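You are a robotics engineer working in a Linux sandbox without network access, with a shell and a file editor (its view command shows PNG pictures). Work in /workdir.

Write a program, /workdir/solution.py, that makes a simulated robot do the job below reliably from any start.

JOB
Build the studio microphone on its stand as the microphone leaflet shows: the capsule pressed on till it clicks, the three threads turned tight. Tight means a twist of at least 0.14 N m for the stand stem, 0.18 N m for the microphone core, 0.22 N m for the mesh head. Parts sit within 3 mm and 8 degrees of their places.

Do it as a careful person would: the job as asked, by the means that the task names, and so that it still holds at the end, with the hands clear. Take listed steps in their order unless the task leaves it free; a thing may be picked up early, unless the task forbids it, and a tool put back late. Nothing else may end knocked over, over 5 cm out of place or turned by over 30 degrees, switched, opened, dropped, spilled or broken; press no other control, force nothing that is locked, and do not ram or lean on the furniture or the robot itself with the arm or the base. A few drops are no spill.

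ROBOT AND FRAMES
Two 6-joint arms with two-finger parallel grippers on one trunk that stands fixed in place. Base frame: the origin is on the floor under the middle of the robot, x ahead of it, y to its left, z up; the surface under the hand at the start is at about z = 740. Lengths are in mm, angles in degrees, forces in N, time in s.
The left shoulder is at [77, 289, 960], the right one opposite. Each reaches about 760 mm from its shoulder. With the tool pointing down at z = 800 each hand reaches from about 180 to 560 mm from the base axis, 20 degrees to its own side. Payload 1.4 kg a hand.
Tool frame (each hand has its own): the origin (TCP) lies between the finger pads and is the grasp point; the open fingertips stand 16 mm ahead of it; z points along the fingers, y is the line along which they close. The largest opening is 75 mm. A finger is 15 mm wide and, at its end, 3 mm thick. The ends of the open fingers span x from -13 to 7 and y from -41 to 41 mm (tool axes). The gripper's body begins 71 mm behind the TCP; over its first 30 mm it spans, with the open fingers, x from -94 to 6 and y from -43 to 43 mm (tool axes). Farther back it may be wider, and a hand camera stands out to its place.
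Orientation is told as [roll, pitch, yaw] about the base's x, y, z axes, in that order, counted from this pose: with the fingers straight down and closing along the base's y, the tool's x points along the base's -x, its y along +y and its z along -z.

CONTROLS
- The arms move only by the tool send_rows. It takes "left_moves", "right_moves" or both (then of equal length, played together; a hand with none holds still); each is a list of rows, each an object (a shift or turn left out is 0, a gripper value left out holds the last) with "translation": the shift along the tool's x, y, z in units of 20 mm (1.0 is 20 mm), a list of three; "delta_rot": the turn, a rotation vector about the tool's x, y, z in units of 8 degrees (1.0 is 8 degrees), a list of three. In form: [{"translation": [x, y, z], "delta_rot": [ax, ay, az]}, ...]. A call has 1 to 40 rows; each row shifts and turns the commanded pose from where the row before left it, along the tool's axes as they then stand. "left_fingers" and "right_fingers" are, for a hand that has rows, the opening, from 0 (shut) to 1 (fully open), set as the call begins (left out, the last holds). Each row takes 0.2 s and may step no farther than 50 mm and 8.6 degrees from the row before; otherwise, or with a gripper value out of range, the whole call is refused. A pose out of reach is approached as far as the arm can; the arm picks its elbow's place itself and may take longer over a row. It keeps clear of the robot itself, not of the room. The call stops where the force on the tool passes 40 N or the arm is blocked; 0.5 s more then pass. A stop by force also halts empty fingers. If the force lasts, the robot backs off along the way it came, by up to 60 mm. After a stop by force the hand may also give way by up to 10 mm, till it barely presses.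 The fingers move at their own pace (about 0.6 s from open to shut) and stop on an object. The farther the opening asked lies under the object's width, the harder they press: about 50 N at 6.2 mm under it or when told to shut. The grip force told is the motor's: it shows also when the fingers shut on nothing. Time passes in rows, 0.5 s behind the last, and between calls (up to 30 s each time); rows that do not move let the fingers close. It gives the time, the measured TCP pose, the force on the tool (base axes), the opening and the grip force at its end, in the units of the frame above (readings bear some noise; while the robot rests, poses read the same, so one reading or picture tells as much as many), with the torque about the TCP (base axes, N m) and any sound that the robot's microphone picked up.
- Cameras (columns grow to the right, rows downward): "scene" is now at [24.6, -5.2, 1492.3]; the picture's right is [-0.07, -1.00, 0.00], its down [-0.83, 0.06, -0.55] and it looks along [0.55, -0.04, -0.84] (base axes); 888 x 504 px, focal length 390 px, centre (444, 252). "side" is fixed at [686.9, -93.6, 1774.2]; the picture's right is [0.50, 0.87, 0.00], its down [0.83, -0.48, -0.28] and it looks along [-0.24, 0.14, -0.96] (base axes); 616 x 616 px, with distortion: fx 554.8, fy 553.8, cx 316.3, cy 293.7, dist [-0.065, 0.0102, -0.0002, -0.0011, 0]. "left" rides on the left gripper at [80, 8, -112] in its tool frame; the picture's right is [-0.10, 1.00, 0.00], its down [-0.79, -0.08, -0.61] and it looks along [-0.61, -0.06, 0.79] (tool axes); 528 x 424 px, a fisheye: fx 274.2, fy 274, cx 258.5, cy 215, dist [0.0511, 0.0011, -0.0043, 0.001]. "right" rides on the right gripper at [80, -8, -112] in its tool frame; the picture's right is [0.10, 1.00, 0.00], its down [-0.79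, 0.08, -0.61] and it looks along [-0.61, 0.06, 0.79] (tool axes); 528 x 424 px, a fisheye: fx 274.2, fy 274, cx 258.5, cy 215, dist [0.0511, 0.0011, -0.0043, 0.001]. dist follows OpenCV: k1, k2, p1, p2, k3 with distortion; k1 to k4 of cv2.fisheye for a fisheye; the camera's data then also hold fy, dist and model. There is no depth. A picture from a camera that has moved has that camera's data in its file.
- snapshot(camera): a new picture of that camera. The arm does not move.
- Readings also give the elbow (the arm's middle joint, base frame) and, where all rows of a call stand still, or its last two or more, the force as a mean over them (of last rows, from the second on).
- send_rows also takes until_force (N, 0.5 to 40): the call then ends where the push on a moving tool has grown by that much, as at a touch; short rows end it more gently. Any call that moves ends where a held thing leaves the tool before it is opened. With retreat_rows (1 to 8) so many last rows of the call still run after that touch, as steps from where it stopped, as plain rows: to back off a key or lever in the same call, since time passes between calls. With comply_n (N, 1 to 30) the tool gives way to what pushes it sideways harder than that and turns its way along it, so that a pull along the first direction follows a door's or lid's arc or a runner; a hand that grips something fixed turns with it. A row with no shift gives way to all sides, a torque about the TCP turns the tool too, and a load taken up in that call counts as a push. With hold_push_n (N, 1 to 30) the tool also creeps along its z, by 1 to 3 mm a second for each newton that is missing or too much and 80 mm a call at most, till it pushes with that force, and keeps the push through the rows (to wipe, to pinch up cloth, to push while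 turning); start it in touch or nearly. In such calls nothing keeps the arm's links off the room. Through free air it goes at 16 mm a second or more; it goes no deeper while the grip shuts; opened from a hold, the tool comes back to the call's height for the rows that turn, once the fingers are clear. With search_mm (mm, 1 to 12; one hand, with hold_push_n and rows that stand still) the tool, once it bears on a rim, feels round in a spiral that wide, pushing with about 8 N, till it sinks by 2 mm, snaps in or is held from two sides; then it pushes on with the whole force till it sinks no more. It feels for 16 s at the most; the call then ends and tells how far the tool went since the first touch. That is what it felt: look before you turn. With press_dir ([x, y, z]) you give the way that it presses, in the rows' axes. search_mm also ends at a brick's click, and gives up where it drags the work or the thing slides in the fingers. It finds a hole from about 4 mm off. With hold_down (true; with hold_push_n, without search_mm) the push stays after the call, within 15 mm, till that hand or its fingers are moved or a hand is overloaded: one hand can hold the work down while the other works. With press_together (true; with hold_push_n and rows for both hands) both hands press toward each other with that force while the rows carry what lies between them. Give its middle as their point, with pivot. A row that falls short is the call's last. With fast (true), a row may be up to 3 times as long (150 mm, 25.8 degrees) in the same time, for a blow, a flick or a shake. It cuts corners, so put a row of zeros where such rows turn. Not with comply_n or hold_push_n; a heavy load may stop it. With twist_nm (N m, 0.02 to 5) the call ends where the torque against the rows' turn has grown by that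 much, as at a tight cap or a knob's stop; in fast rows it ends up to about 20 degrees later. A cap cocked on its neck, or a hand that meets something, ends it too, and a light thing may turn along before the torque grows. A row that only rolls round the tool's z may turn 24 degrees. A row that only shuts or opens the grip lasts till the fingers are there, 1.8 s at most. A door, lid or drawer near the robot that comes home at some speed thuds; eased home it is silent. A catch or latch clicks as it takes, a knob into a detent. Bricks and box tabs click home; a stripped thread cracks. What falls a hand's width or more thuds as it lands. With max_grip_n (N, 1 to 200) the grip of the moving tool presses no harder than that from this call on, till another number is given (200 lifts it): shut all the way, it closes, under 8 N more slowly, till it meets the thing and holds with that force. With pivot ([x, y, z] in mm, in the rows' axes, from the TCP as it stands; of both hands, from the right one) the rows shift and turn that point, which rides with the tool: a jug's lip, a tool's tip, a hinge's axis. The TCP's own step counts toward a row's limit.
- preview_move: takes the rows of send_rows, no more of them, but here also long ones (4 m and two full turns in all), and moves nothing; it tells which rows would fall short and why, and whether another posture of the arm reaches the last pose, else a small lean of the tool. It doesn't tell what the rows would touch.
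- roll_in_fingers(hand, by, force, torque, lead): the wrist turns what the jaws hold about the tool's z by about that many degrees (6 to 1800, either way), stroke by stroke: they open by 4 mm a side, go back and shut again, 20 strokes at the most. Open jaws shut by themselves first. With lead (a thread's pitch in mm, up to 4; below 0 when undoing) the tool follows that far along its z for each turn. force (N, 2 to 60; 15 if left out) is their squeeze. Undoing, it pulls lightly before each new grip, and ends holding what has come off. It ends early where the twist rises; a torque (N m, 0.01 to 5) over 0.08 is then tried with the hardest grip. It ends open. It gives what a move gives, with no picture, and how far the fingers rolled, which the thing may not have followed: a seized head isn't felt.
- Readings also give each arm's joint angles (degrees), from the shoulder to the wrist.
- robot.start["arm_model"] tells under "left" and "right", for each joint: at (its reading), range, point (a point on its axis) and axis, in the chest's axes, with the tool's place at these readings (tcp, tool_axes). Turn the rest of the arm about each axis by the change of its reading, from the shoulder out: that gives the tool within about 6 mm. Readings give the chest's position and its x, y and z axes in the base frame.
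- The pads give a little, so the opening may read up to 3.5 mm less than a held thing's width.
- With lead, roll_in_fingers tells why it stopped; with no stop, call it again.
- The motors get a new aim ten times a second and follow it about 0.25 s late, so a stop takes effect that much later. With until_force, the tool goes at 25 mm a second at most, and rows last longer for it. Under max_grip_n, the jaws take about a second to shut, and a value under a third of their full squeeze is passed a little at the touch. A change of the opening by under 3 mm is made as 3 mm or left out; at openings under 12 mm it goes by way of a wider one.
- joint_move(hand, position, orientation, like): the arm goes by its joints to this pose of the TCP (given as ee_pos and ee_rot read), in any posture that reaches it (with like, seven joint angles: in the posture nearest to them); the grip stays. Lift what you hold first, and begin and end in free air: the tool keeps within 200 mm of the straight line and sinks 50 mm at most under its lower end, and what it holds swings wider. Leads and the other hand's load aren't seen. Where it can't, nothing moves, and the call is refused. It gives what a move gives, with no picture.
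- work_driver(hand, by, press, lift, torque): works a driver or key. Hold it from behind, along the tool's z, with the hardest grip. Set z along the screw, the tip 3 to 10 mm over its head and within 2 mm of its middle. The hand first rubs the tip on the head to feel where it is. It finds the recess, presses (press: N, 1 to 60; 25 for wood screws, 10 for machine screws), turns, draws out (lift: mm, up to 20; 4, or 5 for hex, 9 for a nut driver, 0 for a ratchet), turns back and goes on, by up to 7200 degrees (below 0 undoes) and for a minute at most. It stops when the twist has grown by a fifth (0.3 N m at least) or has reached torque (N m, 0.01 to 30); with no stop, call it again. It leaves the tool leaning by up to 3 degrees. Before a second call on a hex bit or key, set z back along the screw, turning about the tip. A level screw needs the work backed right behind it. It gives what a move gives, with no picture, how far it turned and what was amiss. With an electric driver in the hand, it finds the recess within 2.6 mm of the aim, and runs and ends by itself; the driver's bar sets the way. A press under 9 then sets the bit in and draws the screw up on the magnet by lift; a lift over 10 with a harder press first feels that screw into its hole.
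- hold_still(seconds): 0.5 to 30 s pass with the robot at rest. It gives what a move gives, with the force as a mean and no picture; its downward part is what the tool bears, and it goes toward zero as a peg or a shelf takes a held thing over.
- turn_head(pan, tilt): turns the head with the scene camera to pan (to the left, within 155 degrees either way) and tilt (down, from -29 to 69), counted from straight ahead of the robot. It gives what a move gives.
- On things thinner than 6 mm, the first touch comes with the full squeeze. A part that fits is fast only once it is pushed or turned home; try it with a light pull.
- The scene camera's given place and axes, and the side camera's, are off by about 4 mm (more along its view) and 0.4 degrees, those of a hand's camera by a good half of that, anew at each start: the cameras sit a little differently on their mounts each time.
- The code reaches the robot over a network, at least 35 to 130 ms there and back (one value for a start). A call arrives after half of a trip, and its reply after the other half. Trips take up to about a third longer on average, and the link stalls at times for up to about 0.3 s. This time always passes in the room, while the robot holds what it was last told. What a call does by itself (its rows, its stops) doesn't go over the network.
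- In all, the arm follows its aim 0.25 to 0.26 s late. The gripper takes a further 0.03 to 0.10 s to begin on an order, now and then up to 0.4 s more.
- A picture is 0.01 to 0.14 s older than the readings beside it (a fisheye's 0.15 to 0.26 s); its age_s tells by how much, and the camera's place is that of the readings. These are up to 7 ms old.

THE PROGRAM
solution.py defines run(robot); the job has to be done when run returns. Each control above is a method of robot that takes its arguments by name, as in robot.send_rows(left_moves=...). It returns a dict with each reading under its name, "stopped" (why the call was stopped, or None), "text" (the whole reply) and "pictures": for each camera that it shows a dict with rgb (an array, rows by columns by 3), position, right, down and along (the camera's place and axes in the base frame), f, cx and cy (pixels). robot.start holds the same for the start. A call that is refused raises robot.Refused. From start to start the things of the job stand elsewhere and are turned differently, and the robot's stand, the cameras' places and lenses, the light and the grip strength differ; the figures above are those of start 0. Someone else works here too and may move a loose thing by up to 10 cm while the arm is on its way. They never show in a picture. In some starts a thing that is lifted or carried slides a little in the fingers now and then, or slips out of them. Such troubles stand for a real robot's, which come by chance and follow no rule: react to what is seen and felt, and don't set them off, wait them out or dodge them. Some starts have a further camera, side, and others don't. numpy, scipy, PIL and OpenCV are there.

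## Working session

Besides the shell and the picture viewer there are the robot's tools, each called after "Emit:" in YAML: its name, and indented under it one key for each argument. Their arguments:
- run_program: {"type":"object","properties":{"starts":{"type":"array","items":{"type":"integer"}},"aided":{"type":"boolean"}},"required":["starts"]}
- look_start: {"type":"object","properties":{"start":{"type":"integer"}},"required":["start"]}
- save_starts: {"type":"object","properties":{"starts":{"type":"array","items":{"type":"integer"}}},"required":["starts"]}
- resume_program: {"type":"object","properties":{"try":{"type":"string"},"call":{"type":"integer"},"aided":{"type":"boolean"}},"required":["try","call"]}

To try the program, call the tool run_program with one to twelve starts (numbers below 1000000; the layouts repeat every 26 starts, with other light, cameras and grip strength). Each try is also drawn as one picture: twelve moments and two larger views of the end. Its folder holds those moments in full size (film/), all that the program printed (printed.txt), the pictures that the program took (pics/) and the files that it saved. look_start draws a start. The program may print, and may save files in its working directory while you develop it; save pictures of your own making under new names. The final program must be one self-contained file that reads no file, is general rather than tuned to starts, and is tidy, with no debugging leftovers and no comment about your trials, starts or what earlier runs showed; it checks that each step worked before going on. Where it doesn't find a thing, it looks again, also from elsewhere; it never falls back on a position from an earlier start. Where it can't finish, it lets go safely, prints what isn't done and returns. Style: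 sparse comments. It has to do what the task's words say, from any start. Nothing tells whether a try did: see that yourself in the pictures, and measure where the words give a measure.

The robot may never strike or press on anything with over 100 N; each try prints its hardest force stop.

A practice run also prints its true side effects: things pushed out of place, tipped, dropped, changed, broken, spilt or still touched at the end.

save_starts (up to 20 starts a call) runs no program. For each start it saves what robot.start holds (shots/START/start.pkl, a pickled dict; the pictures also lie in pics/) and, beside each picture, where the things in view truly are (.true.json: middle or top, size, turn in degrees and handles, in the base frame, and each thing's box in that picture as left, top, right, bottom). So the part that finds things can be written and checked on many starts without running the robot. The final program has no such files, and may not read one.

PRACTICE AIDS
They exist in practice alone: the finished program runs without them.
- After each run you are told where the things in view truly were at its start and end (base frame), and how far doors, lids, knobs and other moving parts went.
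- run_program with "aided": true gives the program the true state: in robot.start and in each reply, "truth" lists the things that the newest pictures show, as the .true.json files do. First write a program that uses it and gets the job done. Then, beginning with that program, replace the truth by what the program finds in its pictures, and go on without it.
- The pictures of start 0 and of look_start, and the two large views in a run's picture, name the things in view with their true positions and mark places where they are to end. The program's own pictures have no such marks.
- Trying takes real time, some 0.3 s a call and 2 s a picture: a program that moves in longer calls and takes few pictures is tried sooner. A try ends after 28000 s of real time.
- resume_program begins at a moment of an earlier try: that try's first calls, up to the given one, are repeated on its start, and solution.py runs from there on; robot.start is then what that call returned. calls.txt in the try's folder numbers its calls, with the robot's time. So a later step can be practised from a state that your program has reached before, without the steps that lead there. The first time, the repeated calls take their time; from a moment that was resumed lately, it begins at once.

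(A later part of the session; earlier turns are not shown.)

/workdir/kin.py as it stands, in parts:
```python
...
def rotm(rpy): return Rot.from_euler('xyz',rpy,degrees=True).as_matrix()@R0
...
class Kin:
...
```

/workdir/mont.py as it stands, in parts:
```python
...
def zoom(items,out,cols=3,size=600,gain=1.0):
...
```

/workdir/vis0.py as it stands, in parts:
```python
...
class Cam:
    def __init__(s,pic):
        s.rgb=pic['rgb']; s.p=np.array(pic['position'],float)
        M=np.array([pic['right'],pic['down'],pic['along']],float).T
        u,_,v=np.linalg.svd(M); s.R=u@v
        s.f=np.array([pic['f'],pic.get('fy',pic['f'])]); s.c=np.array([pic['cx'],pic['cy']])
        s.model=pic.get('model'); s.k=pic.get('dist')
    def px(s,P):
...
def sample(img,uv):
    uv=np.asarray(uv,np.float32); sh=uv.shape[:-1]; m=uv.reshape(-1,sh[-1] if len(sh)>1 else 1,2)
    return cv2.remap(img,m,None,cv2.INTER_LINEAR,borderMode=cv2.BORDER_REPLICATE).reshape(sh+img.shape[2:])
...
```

Emit:
run_program:
  starts: [2,3,4,6,7,8,9,11]

```text
start 2: the program ran to its end; ended at 22 s after 32 calls; force stops 0; side effects: none; picture: runs/008_start2/film.png
truly, at the start (base frame, mm): rubber damper middle [277.0, 265.0, 753.0], turned -80.0 degrees; microphone sleeve middle [502.0, 330.0, 776.0], turned -23.0 degrees; trim ring middle [289.0, -205.0, 756.0], turned 144.0 degrees; pop shield middle [492.0, -210.0, 852.0], turned -90.0 degrees; stand stem middle [309.0, 363.0, 752.0], turned 116.0 degrees; microphone core middle [400.0, 325.0, 770.0], turned -153.0 degrees; microphone capsule middle [472.0, 147.0, 762.0], turned 98.0 degrees; mesh head middle [511.0, -129.0, 775.0], turned 101.0 degrees; microphone stand base middle [430.0, 30.0, 768.0], turned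 -90.0 degrees; microphone work board middle [420.0, 30.0, 754.0], turned -90.0 degrees; folded orange t-shirt middle [413.0, -410.0, 771.0], turned -89.0 degrees
truly, at the end (base frame, mm): rubber damper middle [277.0, 265.0, 753.0], turned -80.0 degrees; microphone sleeve middle [502.0, 330.0, 776.0], turned -23.0 degrees; trim ring middle [289.0, -205.0, 756.0], turned 144.0 degrees; pop shield middle [492.0, -210.0, 852.0], turned -90.0 degrees; stand stem middle [309.0, 363.0, 752.0], turned 116.0 degrees; microphone core middle [400.0, 325.0, 770.0], turned -153.0 degrees; microphone capsule middle [472.0, 147.0, 762.0], turned 98.0 degrees; mesh head middle [511.0, -129.0, 775.0], turned 101.0 degrees; microphone stand base middle [430.0, 30.0, 768.0], turned -90.0 degrees; microphone work board middle [420.0, 30.0, 754.0], turned -90.0 degrees; folded orange t-shirt middle [413.0, -410.0, 771.0], turned -89.0 degrees; folded orange t-shirt middle [423.0, -406.0, 750.0], turned -91.0 degrees
1 6.2 75.0 75.0 0.1
0.7 7.6 53.0 53.0 0.0
0.45 9.1 34.0 34.0 0.1
0.2 10.8 15.0 15.0 0.1
0 12.3 0.0 0.0 39.3
1 14.0 74.9 74.9 0.0
it found no way there; nothing moved

start 3: the program ran to its end; ended at 14 s after 20 calls; force stops 0; side effects: none; picture: runs/008_start3/film.png
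truly, at the start (base frame, mm): rubber damper middle [518.0, 292.0, 757.0], turned 176.0 degrees; microphone sleeve middle [408.0, 30.0, 776.0], turned -56.0 degrees; trim ring middle [411.0, -249.0, 756.0], turned 107.0 degrees; pop shield middle [592.0, -210.0, 852.0], turned -90.0 degrees; stand stem middle [499.0, 363.0, 752.0], turned 108.0 degrees; microphone core middle [421.0, 284.0, 772.0], turned -14.0 degrees; microphone capsule middle [439.0, -88.0, 762.0], turned -124.0 degrees; mesh head middle [704.0, -128.0, 762.0], turned 93.0 degrees; microphone stand base middle [530.0, 30.0, 768.0], turned -90.0 degrees; microphone work board middle [520.0, 30.0, 754.0], turned -90.0 degrees; folded orange t-shirt middle [513.0, -410.0, 771.0], turned -89.0 degrees; folded orange t-shirt middle [523.0, -406.0, 750.0], turned -91.0 degrees
truly, at the end (base frame, mm): rubber damper middle [518.0, 292.0, 757.0], turned 176.0 degrees; microphone sleeve middle [408.0, 30.0, 776.0], turned -56.0 degrees; trim ring middle [411.0, -249.0, 756.0], turned 107.0 degrees; pop shield middle [592.0, -210.0, 852.0], turned -90.0 degrees; stand stem middle [499.0, 363.0, 752.0], turned 108.0 degrees; microphone core middle [421.0, 284.0, 772.0], turned -14.0 degrees; microphone capsule middle [439.0, -88.0, 762.0], turned -124.0 degrees; mesh head middle [704.0, -128.0, 762.0], turned 93.0 degrees; folded orange t-shirt middle [513.0, -410.0, 771.0], turned -89.0 degrees; folded orange t-shirt middle [523.0, -406.0, 750.0], turned -91.0 degrees; microphone stand base middle [530.0, 30.0, 768.0], turned -90.0 degrees; microphone work board middle [520.0, 30.0, 754.0], turned -90.0 degrees
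1 6.3 74.9 74.9 0.1
0.7 7.9 52.9 52.9 0.0
0.45 9.5 33.8 33.8 0.1
0.2 11.0 15.1 15.1 0.0
0 12.6 0.0 0.0 42.8
1 14.3 74.9 74.9 0.1

start 4: the program ran to its end; ended at 13 s after 20 calls; force stops 0; side effects: none; picture: runs/008_start4/film.png
truly, at the start (base frame, mm): rubber damper middle [330.0, 138.0, 754.0], turned -80.0 degrees; microphone sleeve middle [414.0, 209.0, 776.0], turned -97.0 degrees; trim ring middle [349.0, -77.0, 756.0], turned 156.0 degrees; pop shield middle [542.0, -210.0, 852.0], turned -90.0 degrees; stand stem middle [455.0, 153.0, 764.0], turned -92.0 degrees; microphone core middle [621.0, 298.0, 766.0], turned 2.0 degrees; microphone capsule middle [399.0, -157.0, 762.0], turned -107.0 degrees; mesh head middle [488.0, -82.0, 775.0], turned 95.0 degrees; microphone stand base middle [480.0, 30.0, 768.0], turned -90.0 degrees; microphone work board middle [470.0, 30.0, 754.0], turned -90.0 degrees; folded orange t-shirt middle [463.0, -410.0, 771.0], turned -89.0 degrees; folded orange t-shirt middle [473.0, -406.0, 750.0], turned -91.0 degrees
truly, at the end (base frame, mm): rubber damper middle [330.0, 138.0, 754.0], turned -80.0 degrees; microphone sleeve middle [414.0, 209.0, 776.0], turned -97.0 degrees; trim ring middle [349.0, -77.0, 756.0], turned 156.0 degrees; pop shield middle [542.0, -210.0, 852.0], turned -90.0 degrees; stand stem middle [455.0, 153.0, 764.0], turned -92.0 degrees; microphone core middle [621.0, 298.0, 766.0], turned 2.0 degrees; microphone capsule middle [399.0, -157.0, 762.0], turned -107.0 degrees; mesh head middle [488.0, -82.0, 775.0], turned 95.0 degrees; folded orange t-shirt middle [463.0, -410.0, 771.0], turned -89.0 degrees; folded orange t-shirt middle [473.0, -406.0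, 750.0], turned -91.0 degrees; orange t-shirt middle [715.0, -456.0, 778.0], its own corners (two of the hem, then the upper outer ends) [[703.0, -475.0, 745.0], [712.0, -423.0, 746.0], [686.0, -367.0, 745.0], [776.0, -505.0, 745.0]], the middle of its top edge [708.0, -430.0, 813.0], 18% lying open; earplug case middle [480.0, -695.0, 749.0], turned -2.0 degrees; card tray middle [715.0, -445.0, 762.0], turned -90.0 degrees; microphone stand base middle [480.0, 30.0, 768.0], turned -90.0 degrees; microphone work board middle [470.0, 30.0, 754.0], turned -90.0 degrees
1 6.1 75.0 75.0 0.0
0.7 7.4 53.0 53.0 0.1
0.45 8.8 34.1 34.1 0.0
0.2 10.1 15.0 15.0 0.0
0 11.4 0.0 0.0 39.7
1 13.1 75.0 74.6 0.2

start 6: the program ran to its end; ended at 14 s after 20 calls; force stops 0; side effects: none; picture: runs/008_start6/film.png
truly, at the start (base frame, mm): rubber damper middle [497.0, 349.0, 753.0], turned -62.0 degrees; microphone sleeve middle [363.0, 290.0, 776.0], turned 0.0 degrees; trim ring middle [444.0, -242.0, 756.0], turned 157.0 degrees; pop shield middle [492.0, -210.0, 852.0], turned -90.0 degrees; stand stem middle [434.0, 253.0, 764.0], turned -90.0 degrees; microphone core middle [541.0, 205.0, 771.0], turned 80.0 degrees; microphone capsule middle [515.0, -136.0, 762.0], turned -27.0 degrees; mesh head middle [549.0, 7.0, 775.0], turned -93.0 degrees; microphone stand base middle [430.0, 30.0, 768.0], turned -90.0 degrees; microphone work board middle [420.0, 30.0, 754.0], turned -90.0 degrees
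truly, at the end (base frame, mm): rubber damper middle [497.0, 349.0, 753.0], turned -62.0 degrees; microphone sleeve middle [363.0, 290.0, 776.0], turned 0.0 degrees; trim ring middle [444.0, -242.0, 756.0], turned 157.0 degrees; pop shield middle [492.0, -210.0, 852.0], turned -90.0 degrees; stand stem middle [434.0, 253.0, 764.0], turned -90.0 degrees; microphone core middle [541.0, 205.0, 771.0], turned 80.0 degrees; microphone capsule middle [515.0, -136.0, 762.0], turned -27.0 degrees; mesh head middle [549.0, 7.0, 775.0], turned -93.0 degrees; folded orange t-shirt middle [413.0, -410.0, 771.0], turned -89.0 degrees; folded orange t-shirt middle [423.0, -406.0, 750.0], turned -91.0 degrees; orange t-shirt middle [665.0, -456.0, 778.0], its own corners (two of the hem, then the upper outer ends) [[653.0, -475.0, 745.0], [662.0, -423.0, 746.0], [636.0, -367.0, 745.0], [726.0, -505.0, 745.0]], the middle of its top edge [658.0, -430.0, 813.0], 18% lying open; microphone stand base middle [430.0, 30.0, 768.0], turned -90.0 degrees; card tray middle [665.0, -445.0, 762.0], turned -90.0 degrees; microphone work board middle [420.0, 30.0, 754.0], turned -90.0 degrees; earplug case middle [430.0, -695.0, 749.0], turned -2.0 degrees
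1 6.1 75.2 75.2 0.0
0.7 7.4 52.8 52.8 0.1
0.45 8.8 34.0 34.0 0.1
0.2 10.3 15.2 15.2 0.1
0 11.7 0.0 0.0 43.9
1 13.6 74.8 74.4 0.1

start 7: the program ran to its end; ended at 12 s after 20 calls; force stops 0; side effects: none; picture: runs/008_start7/film.png
truly, at the start (base frame, mm): rubber damper middle [423.0, 175.0, 757.0], turned 180.0 degrees; microphone sleeve middle [485.0, 122.0, 776.0], turned -148.0 degrees; trim ring middle [538.0, -298.0, 756.0], turned -80.0 degrees; pop shield middle [492.0, -260.0, 852.0], turned -90.0 degrees; stand stem middle [387.0, 327.0, 752.0], turned -137.0 degrees; microphone core middle [317.0, 87.0, 772.0], turned -46.0 degrees; microphone capsule middle [533.0, -144.0, 762.0], turned 151.0 degrees; mesh head middle [549.0, -35.0, 775.0], turned -69.0 degrees; folded orange t-shirt middle [413.0, -460.0, 771.0], turned -89.0 degrees; microphone stand base middle [430.0, -20.0, 768.0], turned -90.0 degrees; microphone work board middle [420.0, -20.0, 754.0], turned -90.0 degrees; folded orange t-shirt middle [423.0, -456.0, 750.0], turned -91.0 degrees; earplug case middle [430.0, -745.0, 749.0], turned -2.0 degrees
truly, at the end (base frame, mm): rubber damper middle [423.0, 175.0, 757.0], turned 180.0 degrees; microphone sleeve middle [485.0, 122.0, 776.0], turned -148.0 degrees; trim ring middle [538.0, -298.0, 756.0], turned -80.0 degrees; pop shield middle [492.0, -260.0, 852.0], turned -90.0 degrees; stand stem middle [387.0, 327.0, 752.0], turned -137.0 degrees; microphone core middle [317.0, 87.0, 772.0], turned -46.0 degrees; microphone capsule middle [533.0, -144.0, 762.0], turned 151.0 degrees; mesh head middle [549.0, -35.0, 775.0], turned -69.0 degrees; folded orange t-shirt middle [413.0, -460.0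, 771.0], turned -89.0 degrees; folded orange t-shirt middle [423.0, -456.0, 750.0], turned -91.0 degrees; orange t-shirt middle [665.0, -506.0, 778.0], its own corners (two of the hem, then the upper outer ends) [[653.0, -525.0, 745.0], [662.0, -473.0, 746.0], [636.0, -417.0, 745.0], [726.0, -555.0, 745.0]], the middle of its top edge [658.0, -480.0, 813.0], 18% lying open; card tray middle [665.0, -495.0, 762.0], turned -90.0 degrees
1 5.5 75.0 75.0 0.0
0.7 6.8 53.0 53.0 0.0
0.45 8.1 34.0 34.0 0.1
0.2 9.4 15.0 15.0 0.0
0 10.7 0.0 0.0 42.6
1 12.3 75.0 74.6 0.1

start 8: the program ran to its end; ended at 12 s after 20 calls; force stops 0; side effects: none; picture: runs/008_start8/film.png
truly, at the start (base frame, mm): rubber damper middle [344.0, 169.0, 757.0], turned 58.0 degrees; microphone sleeve middle [469.0, 253.0, 776.0], turned 116.0 degrees; trim ring middle [381.0, -241.0, 756.0], turned -4.0 degrees; pop shield middle [542.0, -210.0, 852.0], turned -90.0 degrees; stand stem middle [432.0, 315.0, 764.0], turned -89.0 degrees; microphone core middle [597.0, 173.0, 770.0], turned -53.0 degrees; microphone capsule middle [602.0, -62.0, 762.0], turned -110.0 degrees; mesh head middle [599.0, -144.0, 775.0], turned -135.0 degrees; folded orange t-shirt middle [463.0, -410.0, 771.0], turned -89.0 degrees; folded orange t-shirt middle [473.0, -406.0, 750.0], turned -91.0 degrees; microphone stand base middle [480.0, 30.0, 768.0], turned -90.0 degrees; microphone work board middle [470.0, 30.0, 754.0], turned -90.0 degrees; earplug case middle [480.0, -695.0, 749.0], turned -2.0 degrees
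truly, at the end (base frame, mm): rubber damper middle [344.0, 169.0, 757.0], turned 58.0 degrees; microphone sleeve middle [469.0, 253.0, 776.0], turned 116.0 degrees; trim ring middle [381.0, -241.0, 756.0], turned -4.0 degrees; pop shield middle [542.0, -210.0, 852.0], turned -90.0 degrees; stand stem middle [432.0, 315.0, 764.0], turned -89.0 degrees; microphone core middle [597.0, 173.0, 770.0], turned -53.0 degrees; microphone capsule middle [602.0, -62.0, 762.0], turned -110.0 degrees; mesh head middle [599.0, -144.0, 775.0], turned -135.0 degrees; folded orange t-shirt middle [463.0, -410.0, 771.0], turned -89.0 degrees; folded orange t-shirt middle [473.0, -406.0, 750.0], turned -91.0 degrees; orange t-shirt middle [715.0, -456.0, 778.0], its own corners (two of the hem, then the upper outer ends) [[703.0, -475.0, 745.0], [712.0, -423.0, 746.0], [686.0, -367.0, 745.0], [776.0, -505.0, 745.0]], the middle of its top edge [708.0, -430.0, 813.0], 18% lying open; earplug case middle [480.0, -695.0, 749.0], turned -2.0 degrees; microphone stand base middle [480.0, 30.0, 768.0], turned -90.0 degrees; card tray middle [715.0, -445.0, 762.0], turned -90.0 degrees; microphone work board middle [470.0, 30.0, 754.0], turned -90.0 degrees
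1 5.3 75.1 75.1 0.0
0.7 6.6 53.1 53.1 0.0
0.45 7.9 33.9 33.9 0.1
0.2 9.2 15.1 15.1 0.0
0 10.4 0.0 0.0 42.8
1 12.1 74.8 75.1 0.1

start 9: the program ran to its end; ended at 13 s after 20 calls; force stops 0; side effects: none; picture: runs/008_start9/film.png
truly, at the start (base frame, mm): rubber damper middle [431.0, 344.0, 757.0], turned 2.0 degrees; microphone sleeve middle [403.0, 181.0, 776.0], turned 84.0 degrees; trim ring middle [399.0, 8.0, 756.0], turned 44.0 degrees; pop shield middle [592.0, -160.0, 852.0], turned -90.0 degrees; stand stem middle [605.0, 393.0, 764.0], turned -176.0 degrees; microphone core middle [497.0, 378.0, 771.0], turned 175.0 degrees; microphone capsule middle [465.0, -84.0, 762.0], turned 39.0 degrees; mesh head middle [651.0, 192.0, 775.0], turned -177.0 degrees; microphone stand base middle [530.0, 80.0, 768.0], turned -90.0 degrees; microphone work board middle [520.0, 80.0, 754.0], turned -90.0 degrees
truly, at the end (base frame, mm): rubber damper middle [431.0, 344.0, 757.0], turned 2.0 degrees; microphone sleeve middle [403.0, 181.0, 776.0], turned 84.0 degrees; trim ring middle [399.0, 8.0, 756.0], turned 44.0 degrees; pop shield middle [592.0, -160.0, 852.0], turned -90.0 degrees; stand stem middle [605.0, 393.0, 764.0], turned -176.0 degrees; microphone core middle [497.0, 378.0, 771.0], turned 175.0 degrees; microphone capsule middle [465.0, -84.0, 762.0], turned 39.0 degrees; mesh head middle [651.0, 192.0, 775.0], turned -177.0 degrees; folded orange t-shirt middle [513.0, -360.0, 771.0], turned -89.0 degrees; folded orange t-shirt middle [523.0, -356.0, 750.0], turned -91.0 degrees; microphone stand base middle [530.0, 80.0, 768.0], turned -90.0 degrees; microphone work board middle [520.0, 80.0, 754.0], turned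 -90.0 degrees; earplug case middle [530.0, -645.0, 749.0], turned -2.0 degrees
1 6.1 75.0 75.0 0.0
0.7 7.4 52.9 52.9 0.0
0.45 8.8 33.9 33.9 0.1
0.2 10.1 15.1 15.1 0.1
0 11.4 0.0 0.0 38.9
1 13.0 75.0 75.0 0.0

start 11: the program ran to its end; ended at 15 s after 20 calls; force stops 0; side effects: none; picture: runs/008_start11/film.png
truly, at the start (base frame, mm): rubber damper middle [280.0, 202.0, 755.0], turned 87.0 degrees; microphone sleeve middle [541.0, 252.0, 776.0], turned -133.0 degrees; trim ring middle [279.0, 39.0, 754.0], turned 47.0 degrees; pop shield middle [492.0, -260.0, 852.0], turned -90.0 degrees; stand stem middle [271.0, 253.0, 755.0], turned -129.0 degrees; microphone core middle [343.0, 131.0, 772.0], turned -48.0 degrees; microphone capsule middle [375.0, -193.0, 762.0], turned 25.0 degrees; mesh head middle [578.0, -157.0, 763.0], turned 22.0 degrees; microphone stand base middle [430.0, -20.0, 768.0], turned -90.0 degrees; microphone work board middle [420.0, -20.0, 754.0], turned -90.0 degrees
truly, at the end (base frame, mm): rubber damper middle [280.0, 202.0, 755.0], turned 87.0 degrees; microphone sleeve middle [541.0, 252.0, 776.0], turned -133.0 degrees; trim ring middle [279.0, 39.0, 754.0], turned 47.0 degrees; pop shield middle [492.0, -260.0, 852.0], turned -90.0 degrees; stand stem middle [271.0, 253.0, 755.0], turned -129.0 degrees; microphone core middle [343.0, 131.0, 772.0], turned -48.0 degrees; microphone capsule middle [375.0, -193.0, 762.0], turned 25.0 degrees; mesh head middle [578.0, -157.0, 763.0], turned 22.0 degrees; folded orange t-shirt middle [413.0, -460.0, 771.0], turned -89.0 degrees; folded orange t-shirt middle [423.0, -455.0, 750.0], turned -91.0 degrees; orange t-shirt middle [665.0, -505.0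, 778.0], its own corners (two of the hem, then the upper outer ends) [[653.0, -524.0, 745.0], [663.0, -473.0, 746.0], [636.0, -417.0, 745.0], [727.0, -555.0, 745.0]], the middle of its top edge [658.0, -480.0, 813.0], 18% lying open; card tray middle [665.0, -495.0, 762.0], turned -90.0 degrees; microphone stand base middle [430.0, -20.0, 768.0], turned -90.0 degrees
1 6.4 74.9 74.9 0.0
0.7 8.0 52.8 52.8 0.0
0.45 9.6 33.8 33.8 0.0
0.2 11.1 14.8 14.8 0.2
0 12.7 0.0 0.0 39.9
1 14.4 74.5 74.9 0.0
```

```bash
cd /workdir && python3 -c "
from mont import *
f=sorted(glob.glob('runs/008_start2/pics/*.png'))[4:]
print([os.path.basename(x) for x in f])
g=[f[0],f[4],f[8]]+f[10:-1]
zoom([(x,(264,212,424)) for x in g],'pics/a.png',4,480,1.8)"
```

```text
['007_left.png', '008_right.png', '010_left.png', '011_right.png', '013_left.png', '014_right.png', '017_left.png', '018_right.png', '020_left.png', '021_right.png', '026_right.png', '028_right.png', '033_right.png', '034_left.png', '036_scene.png']
```

View /workdir/pics/a.png

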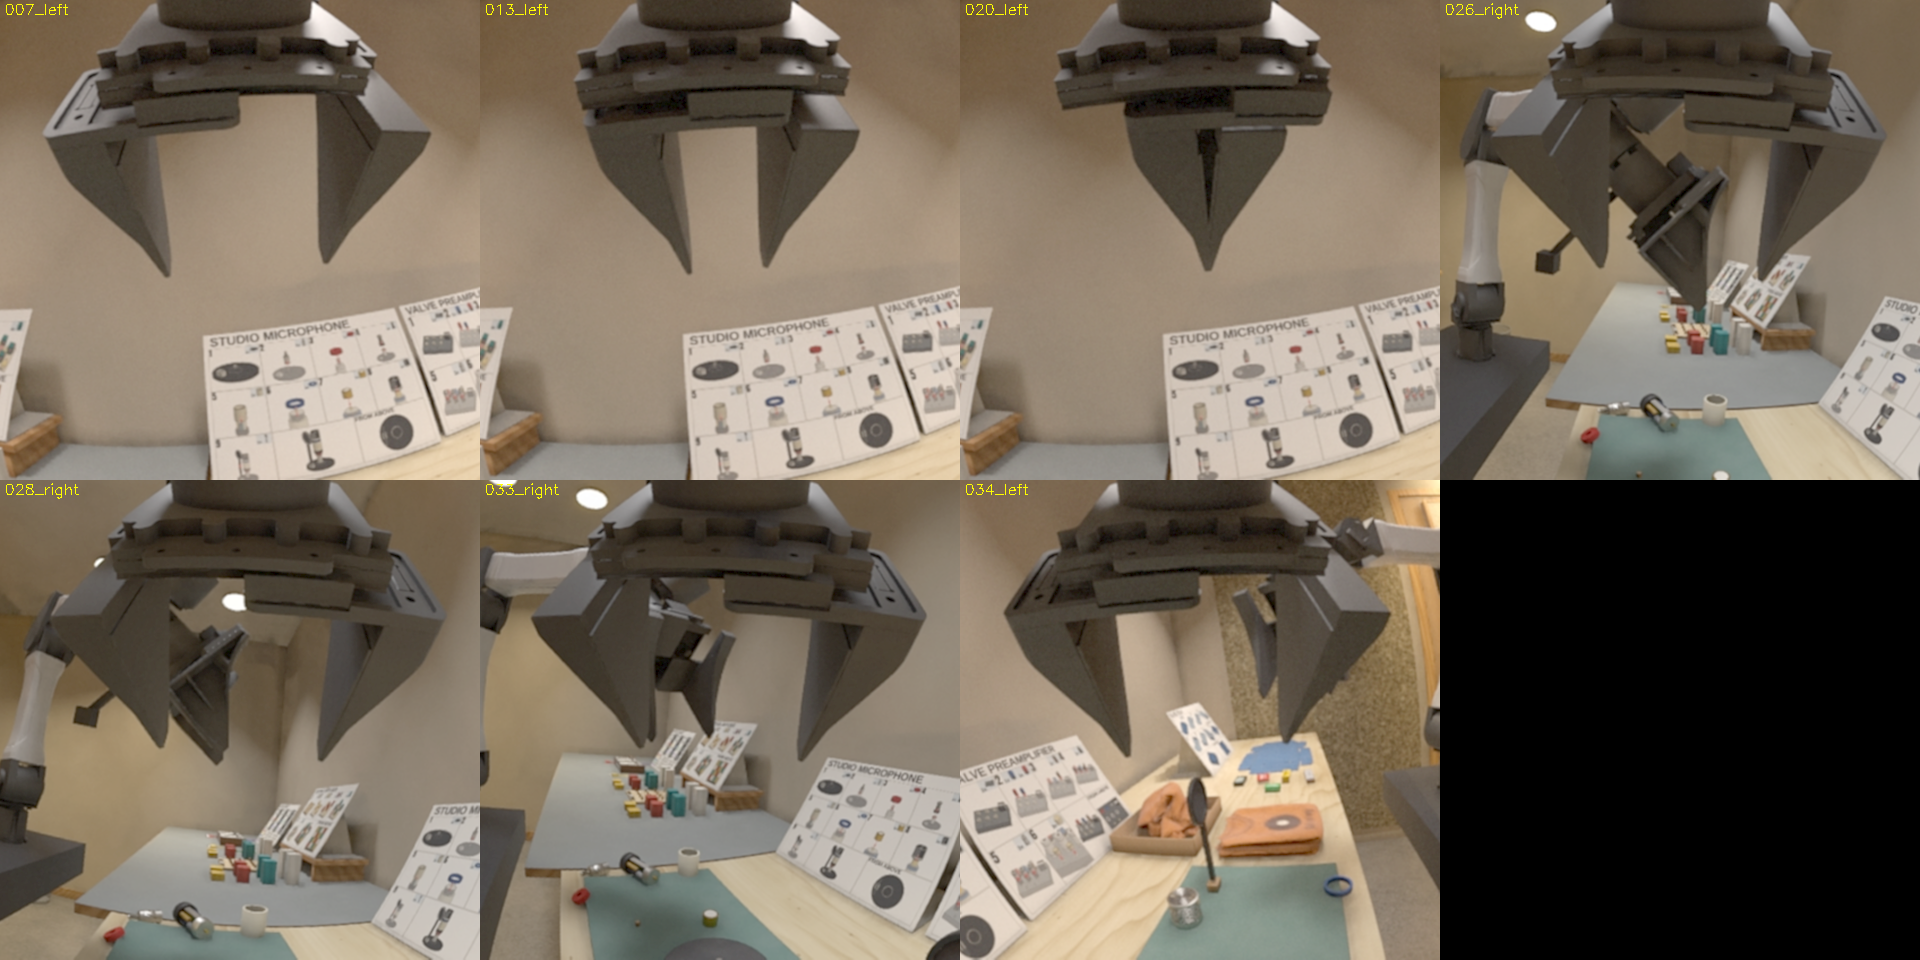

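```bash
cd /workdir && cat > solution.py <<'E'
import numpy as np, pickle, os, sys
sys.path.insert(0,'/workdir')
from kin import *
def run(robot):
    K={h:Kin(robot.start,h) for h in('left','right')}
    log=[]
    def go(h,p,o): return robot.joint_move(hand=h,position=list(p),orientation=list(o))
    def snap(c,r): log.append(dict(cam=c,r=r,pic=robot.snapshot(camera=c)['pictures'][c]))
    go('right',[280,-450,1000],[0,0,0]); go('left',[280,450,1000],[0,0,0])
    go('left',[430,130,860],[0,-45,0])
    for p,o in(([370,0,1080],[0,-30,70]),([370,-40,1050],[0,-45,70])):
        try: r=go('right',p,o); snap('right',r)
        except robot.Refused as e: print(e)
    go('right',[280,-450,1000],[0,0,0])
    robot.turn_head(pan=0,tilt=50)
    for p,o in(([330,60,1180],[0,-85,-75]),([330,150,1050],[0,-30,-100]),([330,50,1050],[0,0,-30])):
        try: r=go('left',p,o); snap('scene',r)
        except robot.Refused as e: print(e)
    pickle.dump((robot.start,log),open('log.pkl','wb'))
E
```

```text
(no output)
```

Emit:
run_program:
  starts: [6]

```text
start 6: the program ran to its end; ended at 13 s after 14 calls; force stops 0; side effects: none; picture: runs/009_start6/film.png
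truly, at the start (base frame, mm): rubber damper middle [497.0, 349.0, 753.0], turned -62.0 degrees; microphone sleeve middle [363.0, 290.0, 776.0], turned 0.0 degrees; trim ring middle [444.0, -242.0, 756.0], turned 157.0 degrees; pop shield middle [492.0, -210.0, 852.0], turned -90.0 degrees; stand stem middle [434.0, 253.0, 764.0], turned -90.0 degrees; microphone core middle [541.0, 205.0, 771.0], turned 80.0 degrees; microphone capsule middle [515.0, -136.0, 762.0], turned -27.0 degrees; mesh head middle [549.0, 7.0, 775.0], turned -93.0 degrees; microphone stand base middle [430.0, 30.0, 768.0], turned -90.0 degrees; microphone work board middle [420.0, 30.0, 754.0], turned -90.0 degrees
truly, at the end (base frame, mm): rubber damper middle [497.0, 349.0, 753.0], turned -62.0 degrees; microphone sleeve middle [363.0, 290.0, 776.0], turned 0.0 degrees; trim ring middle [444.0, -242.0, 756.0], turned 157.0 degrees; pop shield middle [492.0, -210.0, 852.0], turned -90.0 degrees; stand stem middle [434.0, 253.0, 764.0], turned -90.0 degrees; microphone core middle [541.0, 205.0, 771.0], turned 80.0 degrees; microphone capsule middle [515.0, -136.0, 762.0], turned -27.0 degrees; mesh head middle [549.0, 7.0, 775.0], turned -93.0 degrees; folded orange t-shirt middle [413.0, -410.0, 771.0], turned -89.0 degrees; folded orange t-shirt middle [423.0, -406.0, 750.0], turned -91.0 degrees; microphone stand base middle [430.0, 30.0, 768.0], turned -90.0 degrees; microphone work board middle [420.0, 30.0, 754.0], turned -90.0 degrees; earplug case middle [430.0, -695.0, 749.0], turned -2.0 degrees; orange t-shirt middle [665.0, -456.0, 778.0], its own corners (two of the hem, then the upper outer ends) [[653.0, -475.0, 745.0], [662.0, -423.0, 746.0], [636.0, -367.0, 745.0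], [726.0, -505.0, 745.0]], the middle of its top edge [658.0, -430.0, 813.0], 18% lying open
it found no way there; nothing moved
```

```bash
cd /workdir && cat > t8.py <<'E'
from vis0 import *
st,log=pickle.load(open('runs/009_start6/log.pkl','rb')); ims=[]
for l in log[:2]:
    c=Cam(l['pic']); p=np.array(l['r']['left_ee_pos']); R=rotm(l['r']['left_ee_rot'])
    print(R.T@(c.p-p))
    for y in (-39,0):
        x,z=np.meshgrid(np.arange(120,-130,-.5),np.arange(-290,40,.5))
        im=sample(c.rgb,c.px(p+np.stack([x,x*0+y,z],-1)@R.T)); im=(255*(im/255.)**.55).astype(np.uint8)[:,:,::-1].copy()
        for a in range(-120,121,20):
            for b in range(-280,41,20): cv2.circle(im,(int((120-a)*2),int((b+290)*2)),3 if a==0 or b==0 else 1,(0,0,255),-1)
        ims.append(im)
cv2.imwrite('pics/a.png',np.hstack(ims))
E
python3 t8.py
```

```text
[-124.98 -251.7  -260.92]
[ -77.08 -299.95 -218.33]
```

View /workdir/pics/a.png

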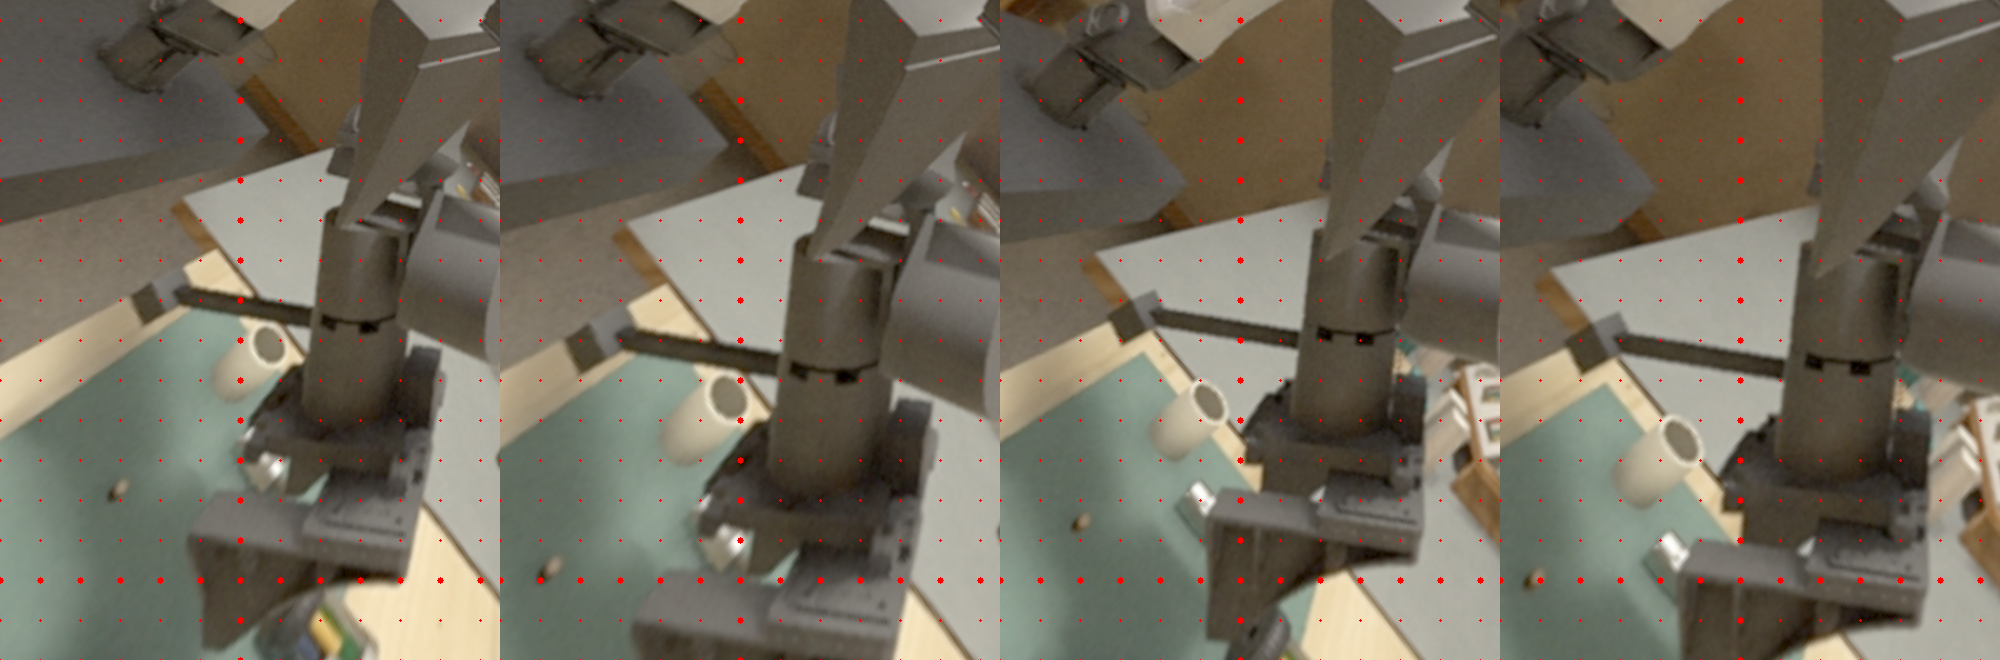

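```bash
cd /workdir && sed -i "s/s.c=np.array(\[pic\['cx'\],pic\['cy'\]\])/s.c=np.array([pic['cx'],pic['cy']])-.5/" vis0.py && cat > t9.py <<'E'
from vis0 import *
S=np.radians(np.arange(24,68,.25)); Tt=np.arange(-1.2,1.2,.002)
mounts={}
res=[]
for run in (2,3,4,6,7,8,9,11):
    st,log=pickle.load(open(f'runs/008_start{run}/log.pkl','rb'))
    for h,sg in(('left',1),('right',-1)):
        rows=[];ws=[]
        for l in log[:8]:
            if l['cam']!=h: continue
            c=Cam(l['pic']); Rm=rotm(l['r'][h+'_ee_rot']); mR=Rm.T@c.R; mounts.setdefault(h,[]).append(mR)
            c.R=mR; c.p=np.zeros(3)
            s,t=np.meshgrid(S,Tt,indexing='ij')
            im=sample(c.rgb.astype(np.float32),c.px(100*np.stack([-np.sin(s),t*sg,np.cos(s)],-1))).sum(2)
            r=np.full((len(S),4),np.nan)
            for i,v in enumerate(im):
                bg=np.percentile(v,80); m=v<bg*.62; e=np.flatnonzero(m[1:]!=m[:-1])
                e=e[(e>20)&(e<len(v)-20)]
                if len(e)==4:
                    for k,j in enumerate(e):
                        seg_=v[j-7:j+9]; a,b=seg_[:2].mean(),seg_[-2:].mean()
                        r[i,k]=Tt[j-7]+.002*(((b-seg_)/(b-a)).sum()-.5)
            rows.append(r); ws.append(l['r'][h+'_gripper_width']/2)
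        rows=np.array(rows); ws=np.array(ws); out=np.full((len(S),4,2),np.nan)
        for i in range(len(S)):
            for k in range(4):
                m=~np.isnan(rows[:,i,k])
                if m.sum()<3: continue
                a,b=np.polyfit(ws[m]*(1 if k>1 else -1),rows[m,i,k],1); out[i,k]=1/a,b/a+7.8
        res.append(out)
res=np.array(res); np.save('fing.npy',res)
for h in mounts: print(h,np.round(Rot.from_matrix(mounts[h]).mean().as_matrix(),4).tolist())
import warnings; warnings.simplefilter('ignore')
m=np.nanmedian(res,0); sd=np.nanstd(res,0)
for i in range(20,len(S),6):
    print('%.1f'%np.degrees(S[i]),(~np.isnan(res[:,i,0,0])).sum(),*[np.array([79.5-m[i,k,0]*np.sin(S[i]),m[i,k,1],-111.9+m[i,k,0]*np.cos(S[i])]).round(1) for k in range(4)],sd[i,1])
E
python3 t9.py
```

```text
left [[-0.0971, -0.7873, -0.6089], [0.9953, -0.0765, -0.0598], [0.0005, -0.6119, 0.791]]
right [[0.098, -0.7871, -0.609], [0.9952, 0.0777, 0.0597], [0.0003, -0.6119, 0.7909]]
29.0 1 [ 184.8 -137.5 -301.8] [-4035.7  6748.5  7312.1] [ 2144.  -3735.8 -3836.4] [ 359.  -533.5 -616.2] [0. 0.]
30.5 8 [ 5.9 -3.4 13.1] [ 6.   1.4 12.8] [ 5.8  0.3 13.2] [ 6.3  4.8 12.4] [2.64 2.2 ]
32.0 14 [ 5.  -3.9  7.4] [-0.6 -0.2 16.3] [ 0.9  0.4 13.8] [4.8 4.5 7.7] [3.26 1.54]
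33.5 12 [ 5.2 -4.4  0.3] [-5.6  0.9 16.7] [-4.3  1.5 14.7] [4.7 6.2 1.1] [3.19 1.51]
35.0 15 [ 5.2 -6.8 -5.8] [-8.5 -0.6 13.7] [-7.7 -0.  12.6] [ 5.5  6.4 -6.2] [3.18 1.54]
36.5 15 [  5.4  -7.7 -11.7] [-11.3  -0.5  10.8] [-10.5   0.    9.8] [  6.2   7.6 -12.8] [3.23 1.52]
38.0 15 [  5.5  -9.4 -17.2] [-13.4  -0.5   7. ] [-13.5   0.1   7.1] [  5.9   9.7 -17.6] [3.32 1.56]
39.5 15 [  5.3 -11.7 -21.9] [-16.8  -0.5   4.9] [-16.5   0.2   4.6] [  6.1  11.8 -22.8] [3.45 1.54]
41.0 15 [  5.6 -13.6 -26.9] [-19.6  -0.6   2.1] [-18.7   0.1   1.1] [  5.9  13.8 -27.2] [3.1  1.58]
42.5 15 [  5.3 -15.4 -31. ] [-21.9  -0.6  -1.3] [-21.5   0.3  -1.6] [  5.9  15.5 -31.6] [3.53 1.56]
44.0 14 [  6.  -17.3 -35.7] [-23.7  -0.8  -5.1] [-23.7   0.4  -5.1] [  6.2  17.2 -36. ] [3.27 1.59]
45.5 14 [  5.8 -18.9 -39.5] [-26.3  -1.   -8. ] [-26.1   0.5  -8.1] [  6.3  18.8 -40. ] [3.49 1.58]
47.0 14 [  5.8 -20.5 -43.1] [-28.9  -1.2 -10.8] [-28.5   0.6 -11.2] [  6.2  20.5 -43.6] [3.4  1.59]
48.5 12 [  6.  -22.1 -46.9] [-31.1  -1.4 -14. ] [-30.4   0.5 -14.7] [  6.2  21.6 -47.1] [3.13 1.57]
50.0 11 [  5.3 -23.3 -49.7] [-33.9  -1.5 -16.8] [-33.7   0.9 -16.9] [  6.2  22.9 -50.4] [3.14 1.34]
51.5 11 [  5.4 -24.9 -52.9] [-36.1  -1.8 -20. ] [-36.5   1.  -19.7] [  5.1  24.  -52.7] [3.28 1.37]
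53.0 10 [  5.6 -25.6 -56.2] [-38.5  -2.  -23. ] [-38.8   1.  -22.7] [  3.6  24.4 -54.7] [2.96 1.43]
54.5 8 [  6.6 -25.7 -59.9] [-40.4  -2.4 -26.4] [-40.6   1.  -26.3] [  4.8  24.3 -58.6] [3.05 1.4 ]
56.0 3 [  4.8 -24.  -61.5] [-43.7  -0.3 -28.8] [-45.    3.3 -27.9] [  1.6  26.3 -59.4] [3.27 1.27]
57.5 1 [  4.4 -23.3 -64. ] [-45.4  -0.2 -32.3] [-46.    3.2 -32. ] [  1.7  26.4 -62.4] [0. 0.]
59.0 0 [nan nan nan] [nan nan nan] [nan nan nan] [nan nan nan] [nan nan]
60.5 0 [nan nan nan] [nan nan nan] [nan nan nan] [nan nan nan] [nan nan]
62.0 0 [nan nan nan] [nan nan nan] [nan nan nan] [nan nan nan] [nan nan]
63.5 0 [nan nan nan] [nan nan nan] [nan nan nan] [nan nan nan] [nan nan]
65.0 0 [nan nan nan] [nan nan nan] [nan nan nan] [nan nan nan] [nan nan]
66.5 0 [nan nan nan] [nan nan nan] [nan nan nan] [nan nan nan] [nan nan]
```

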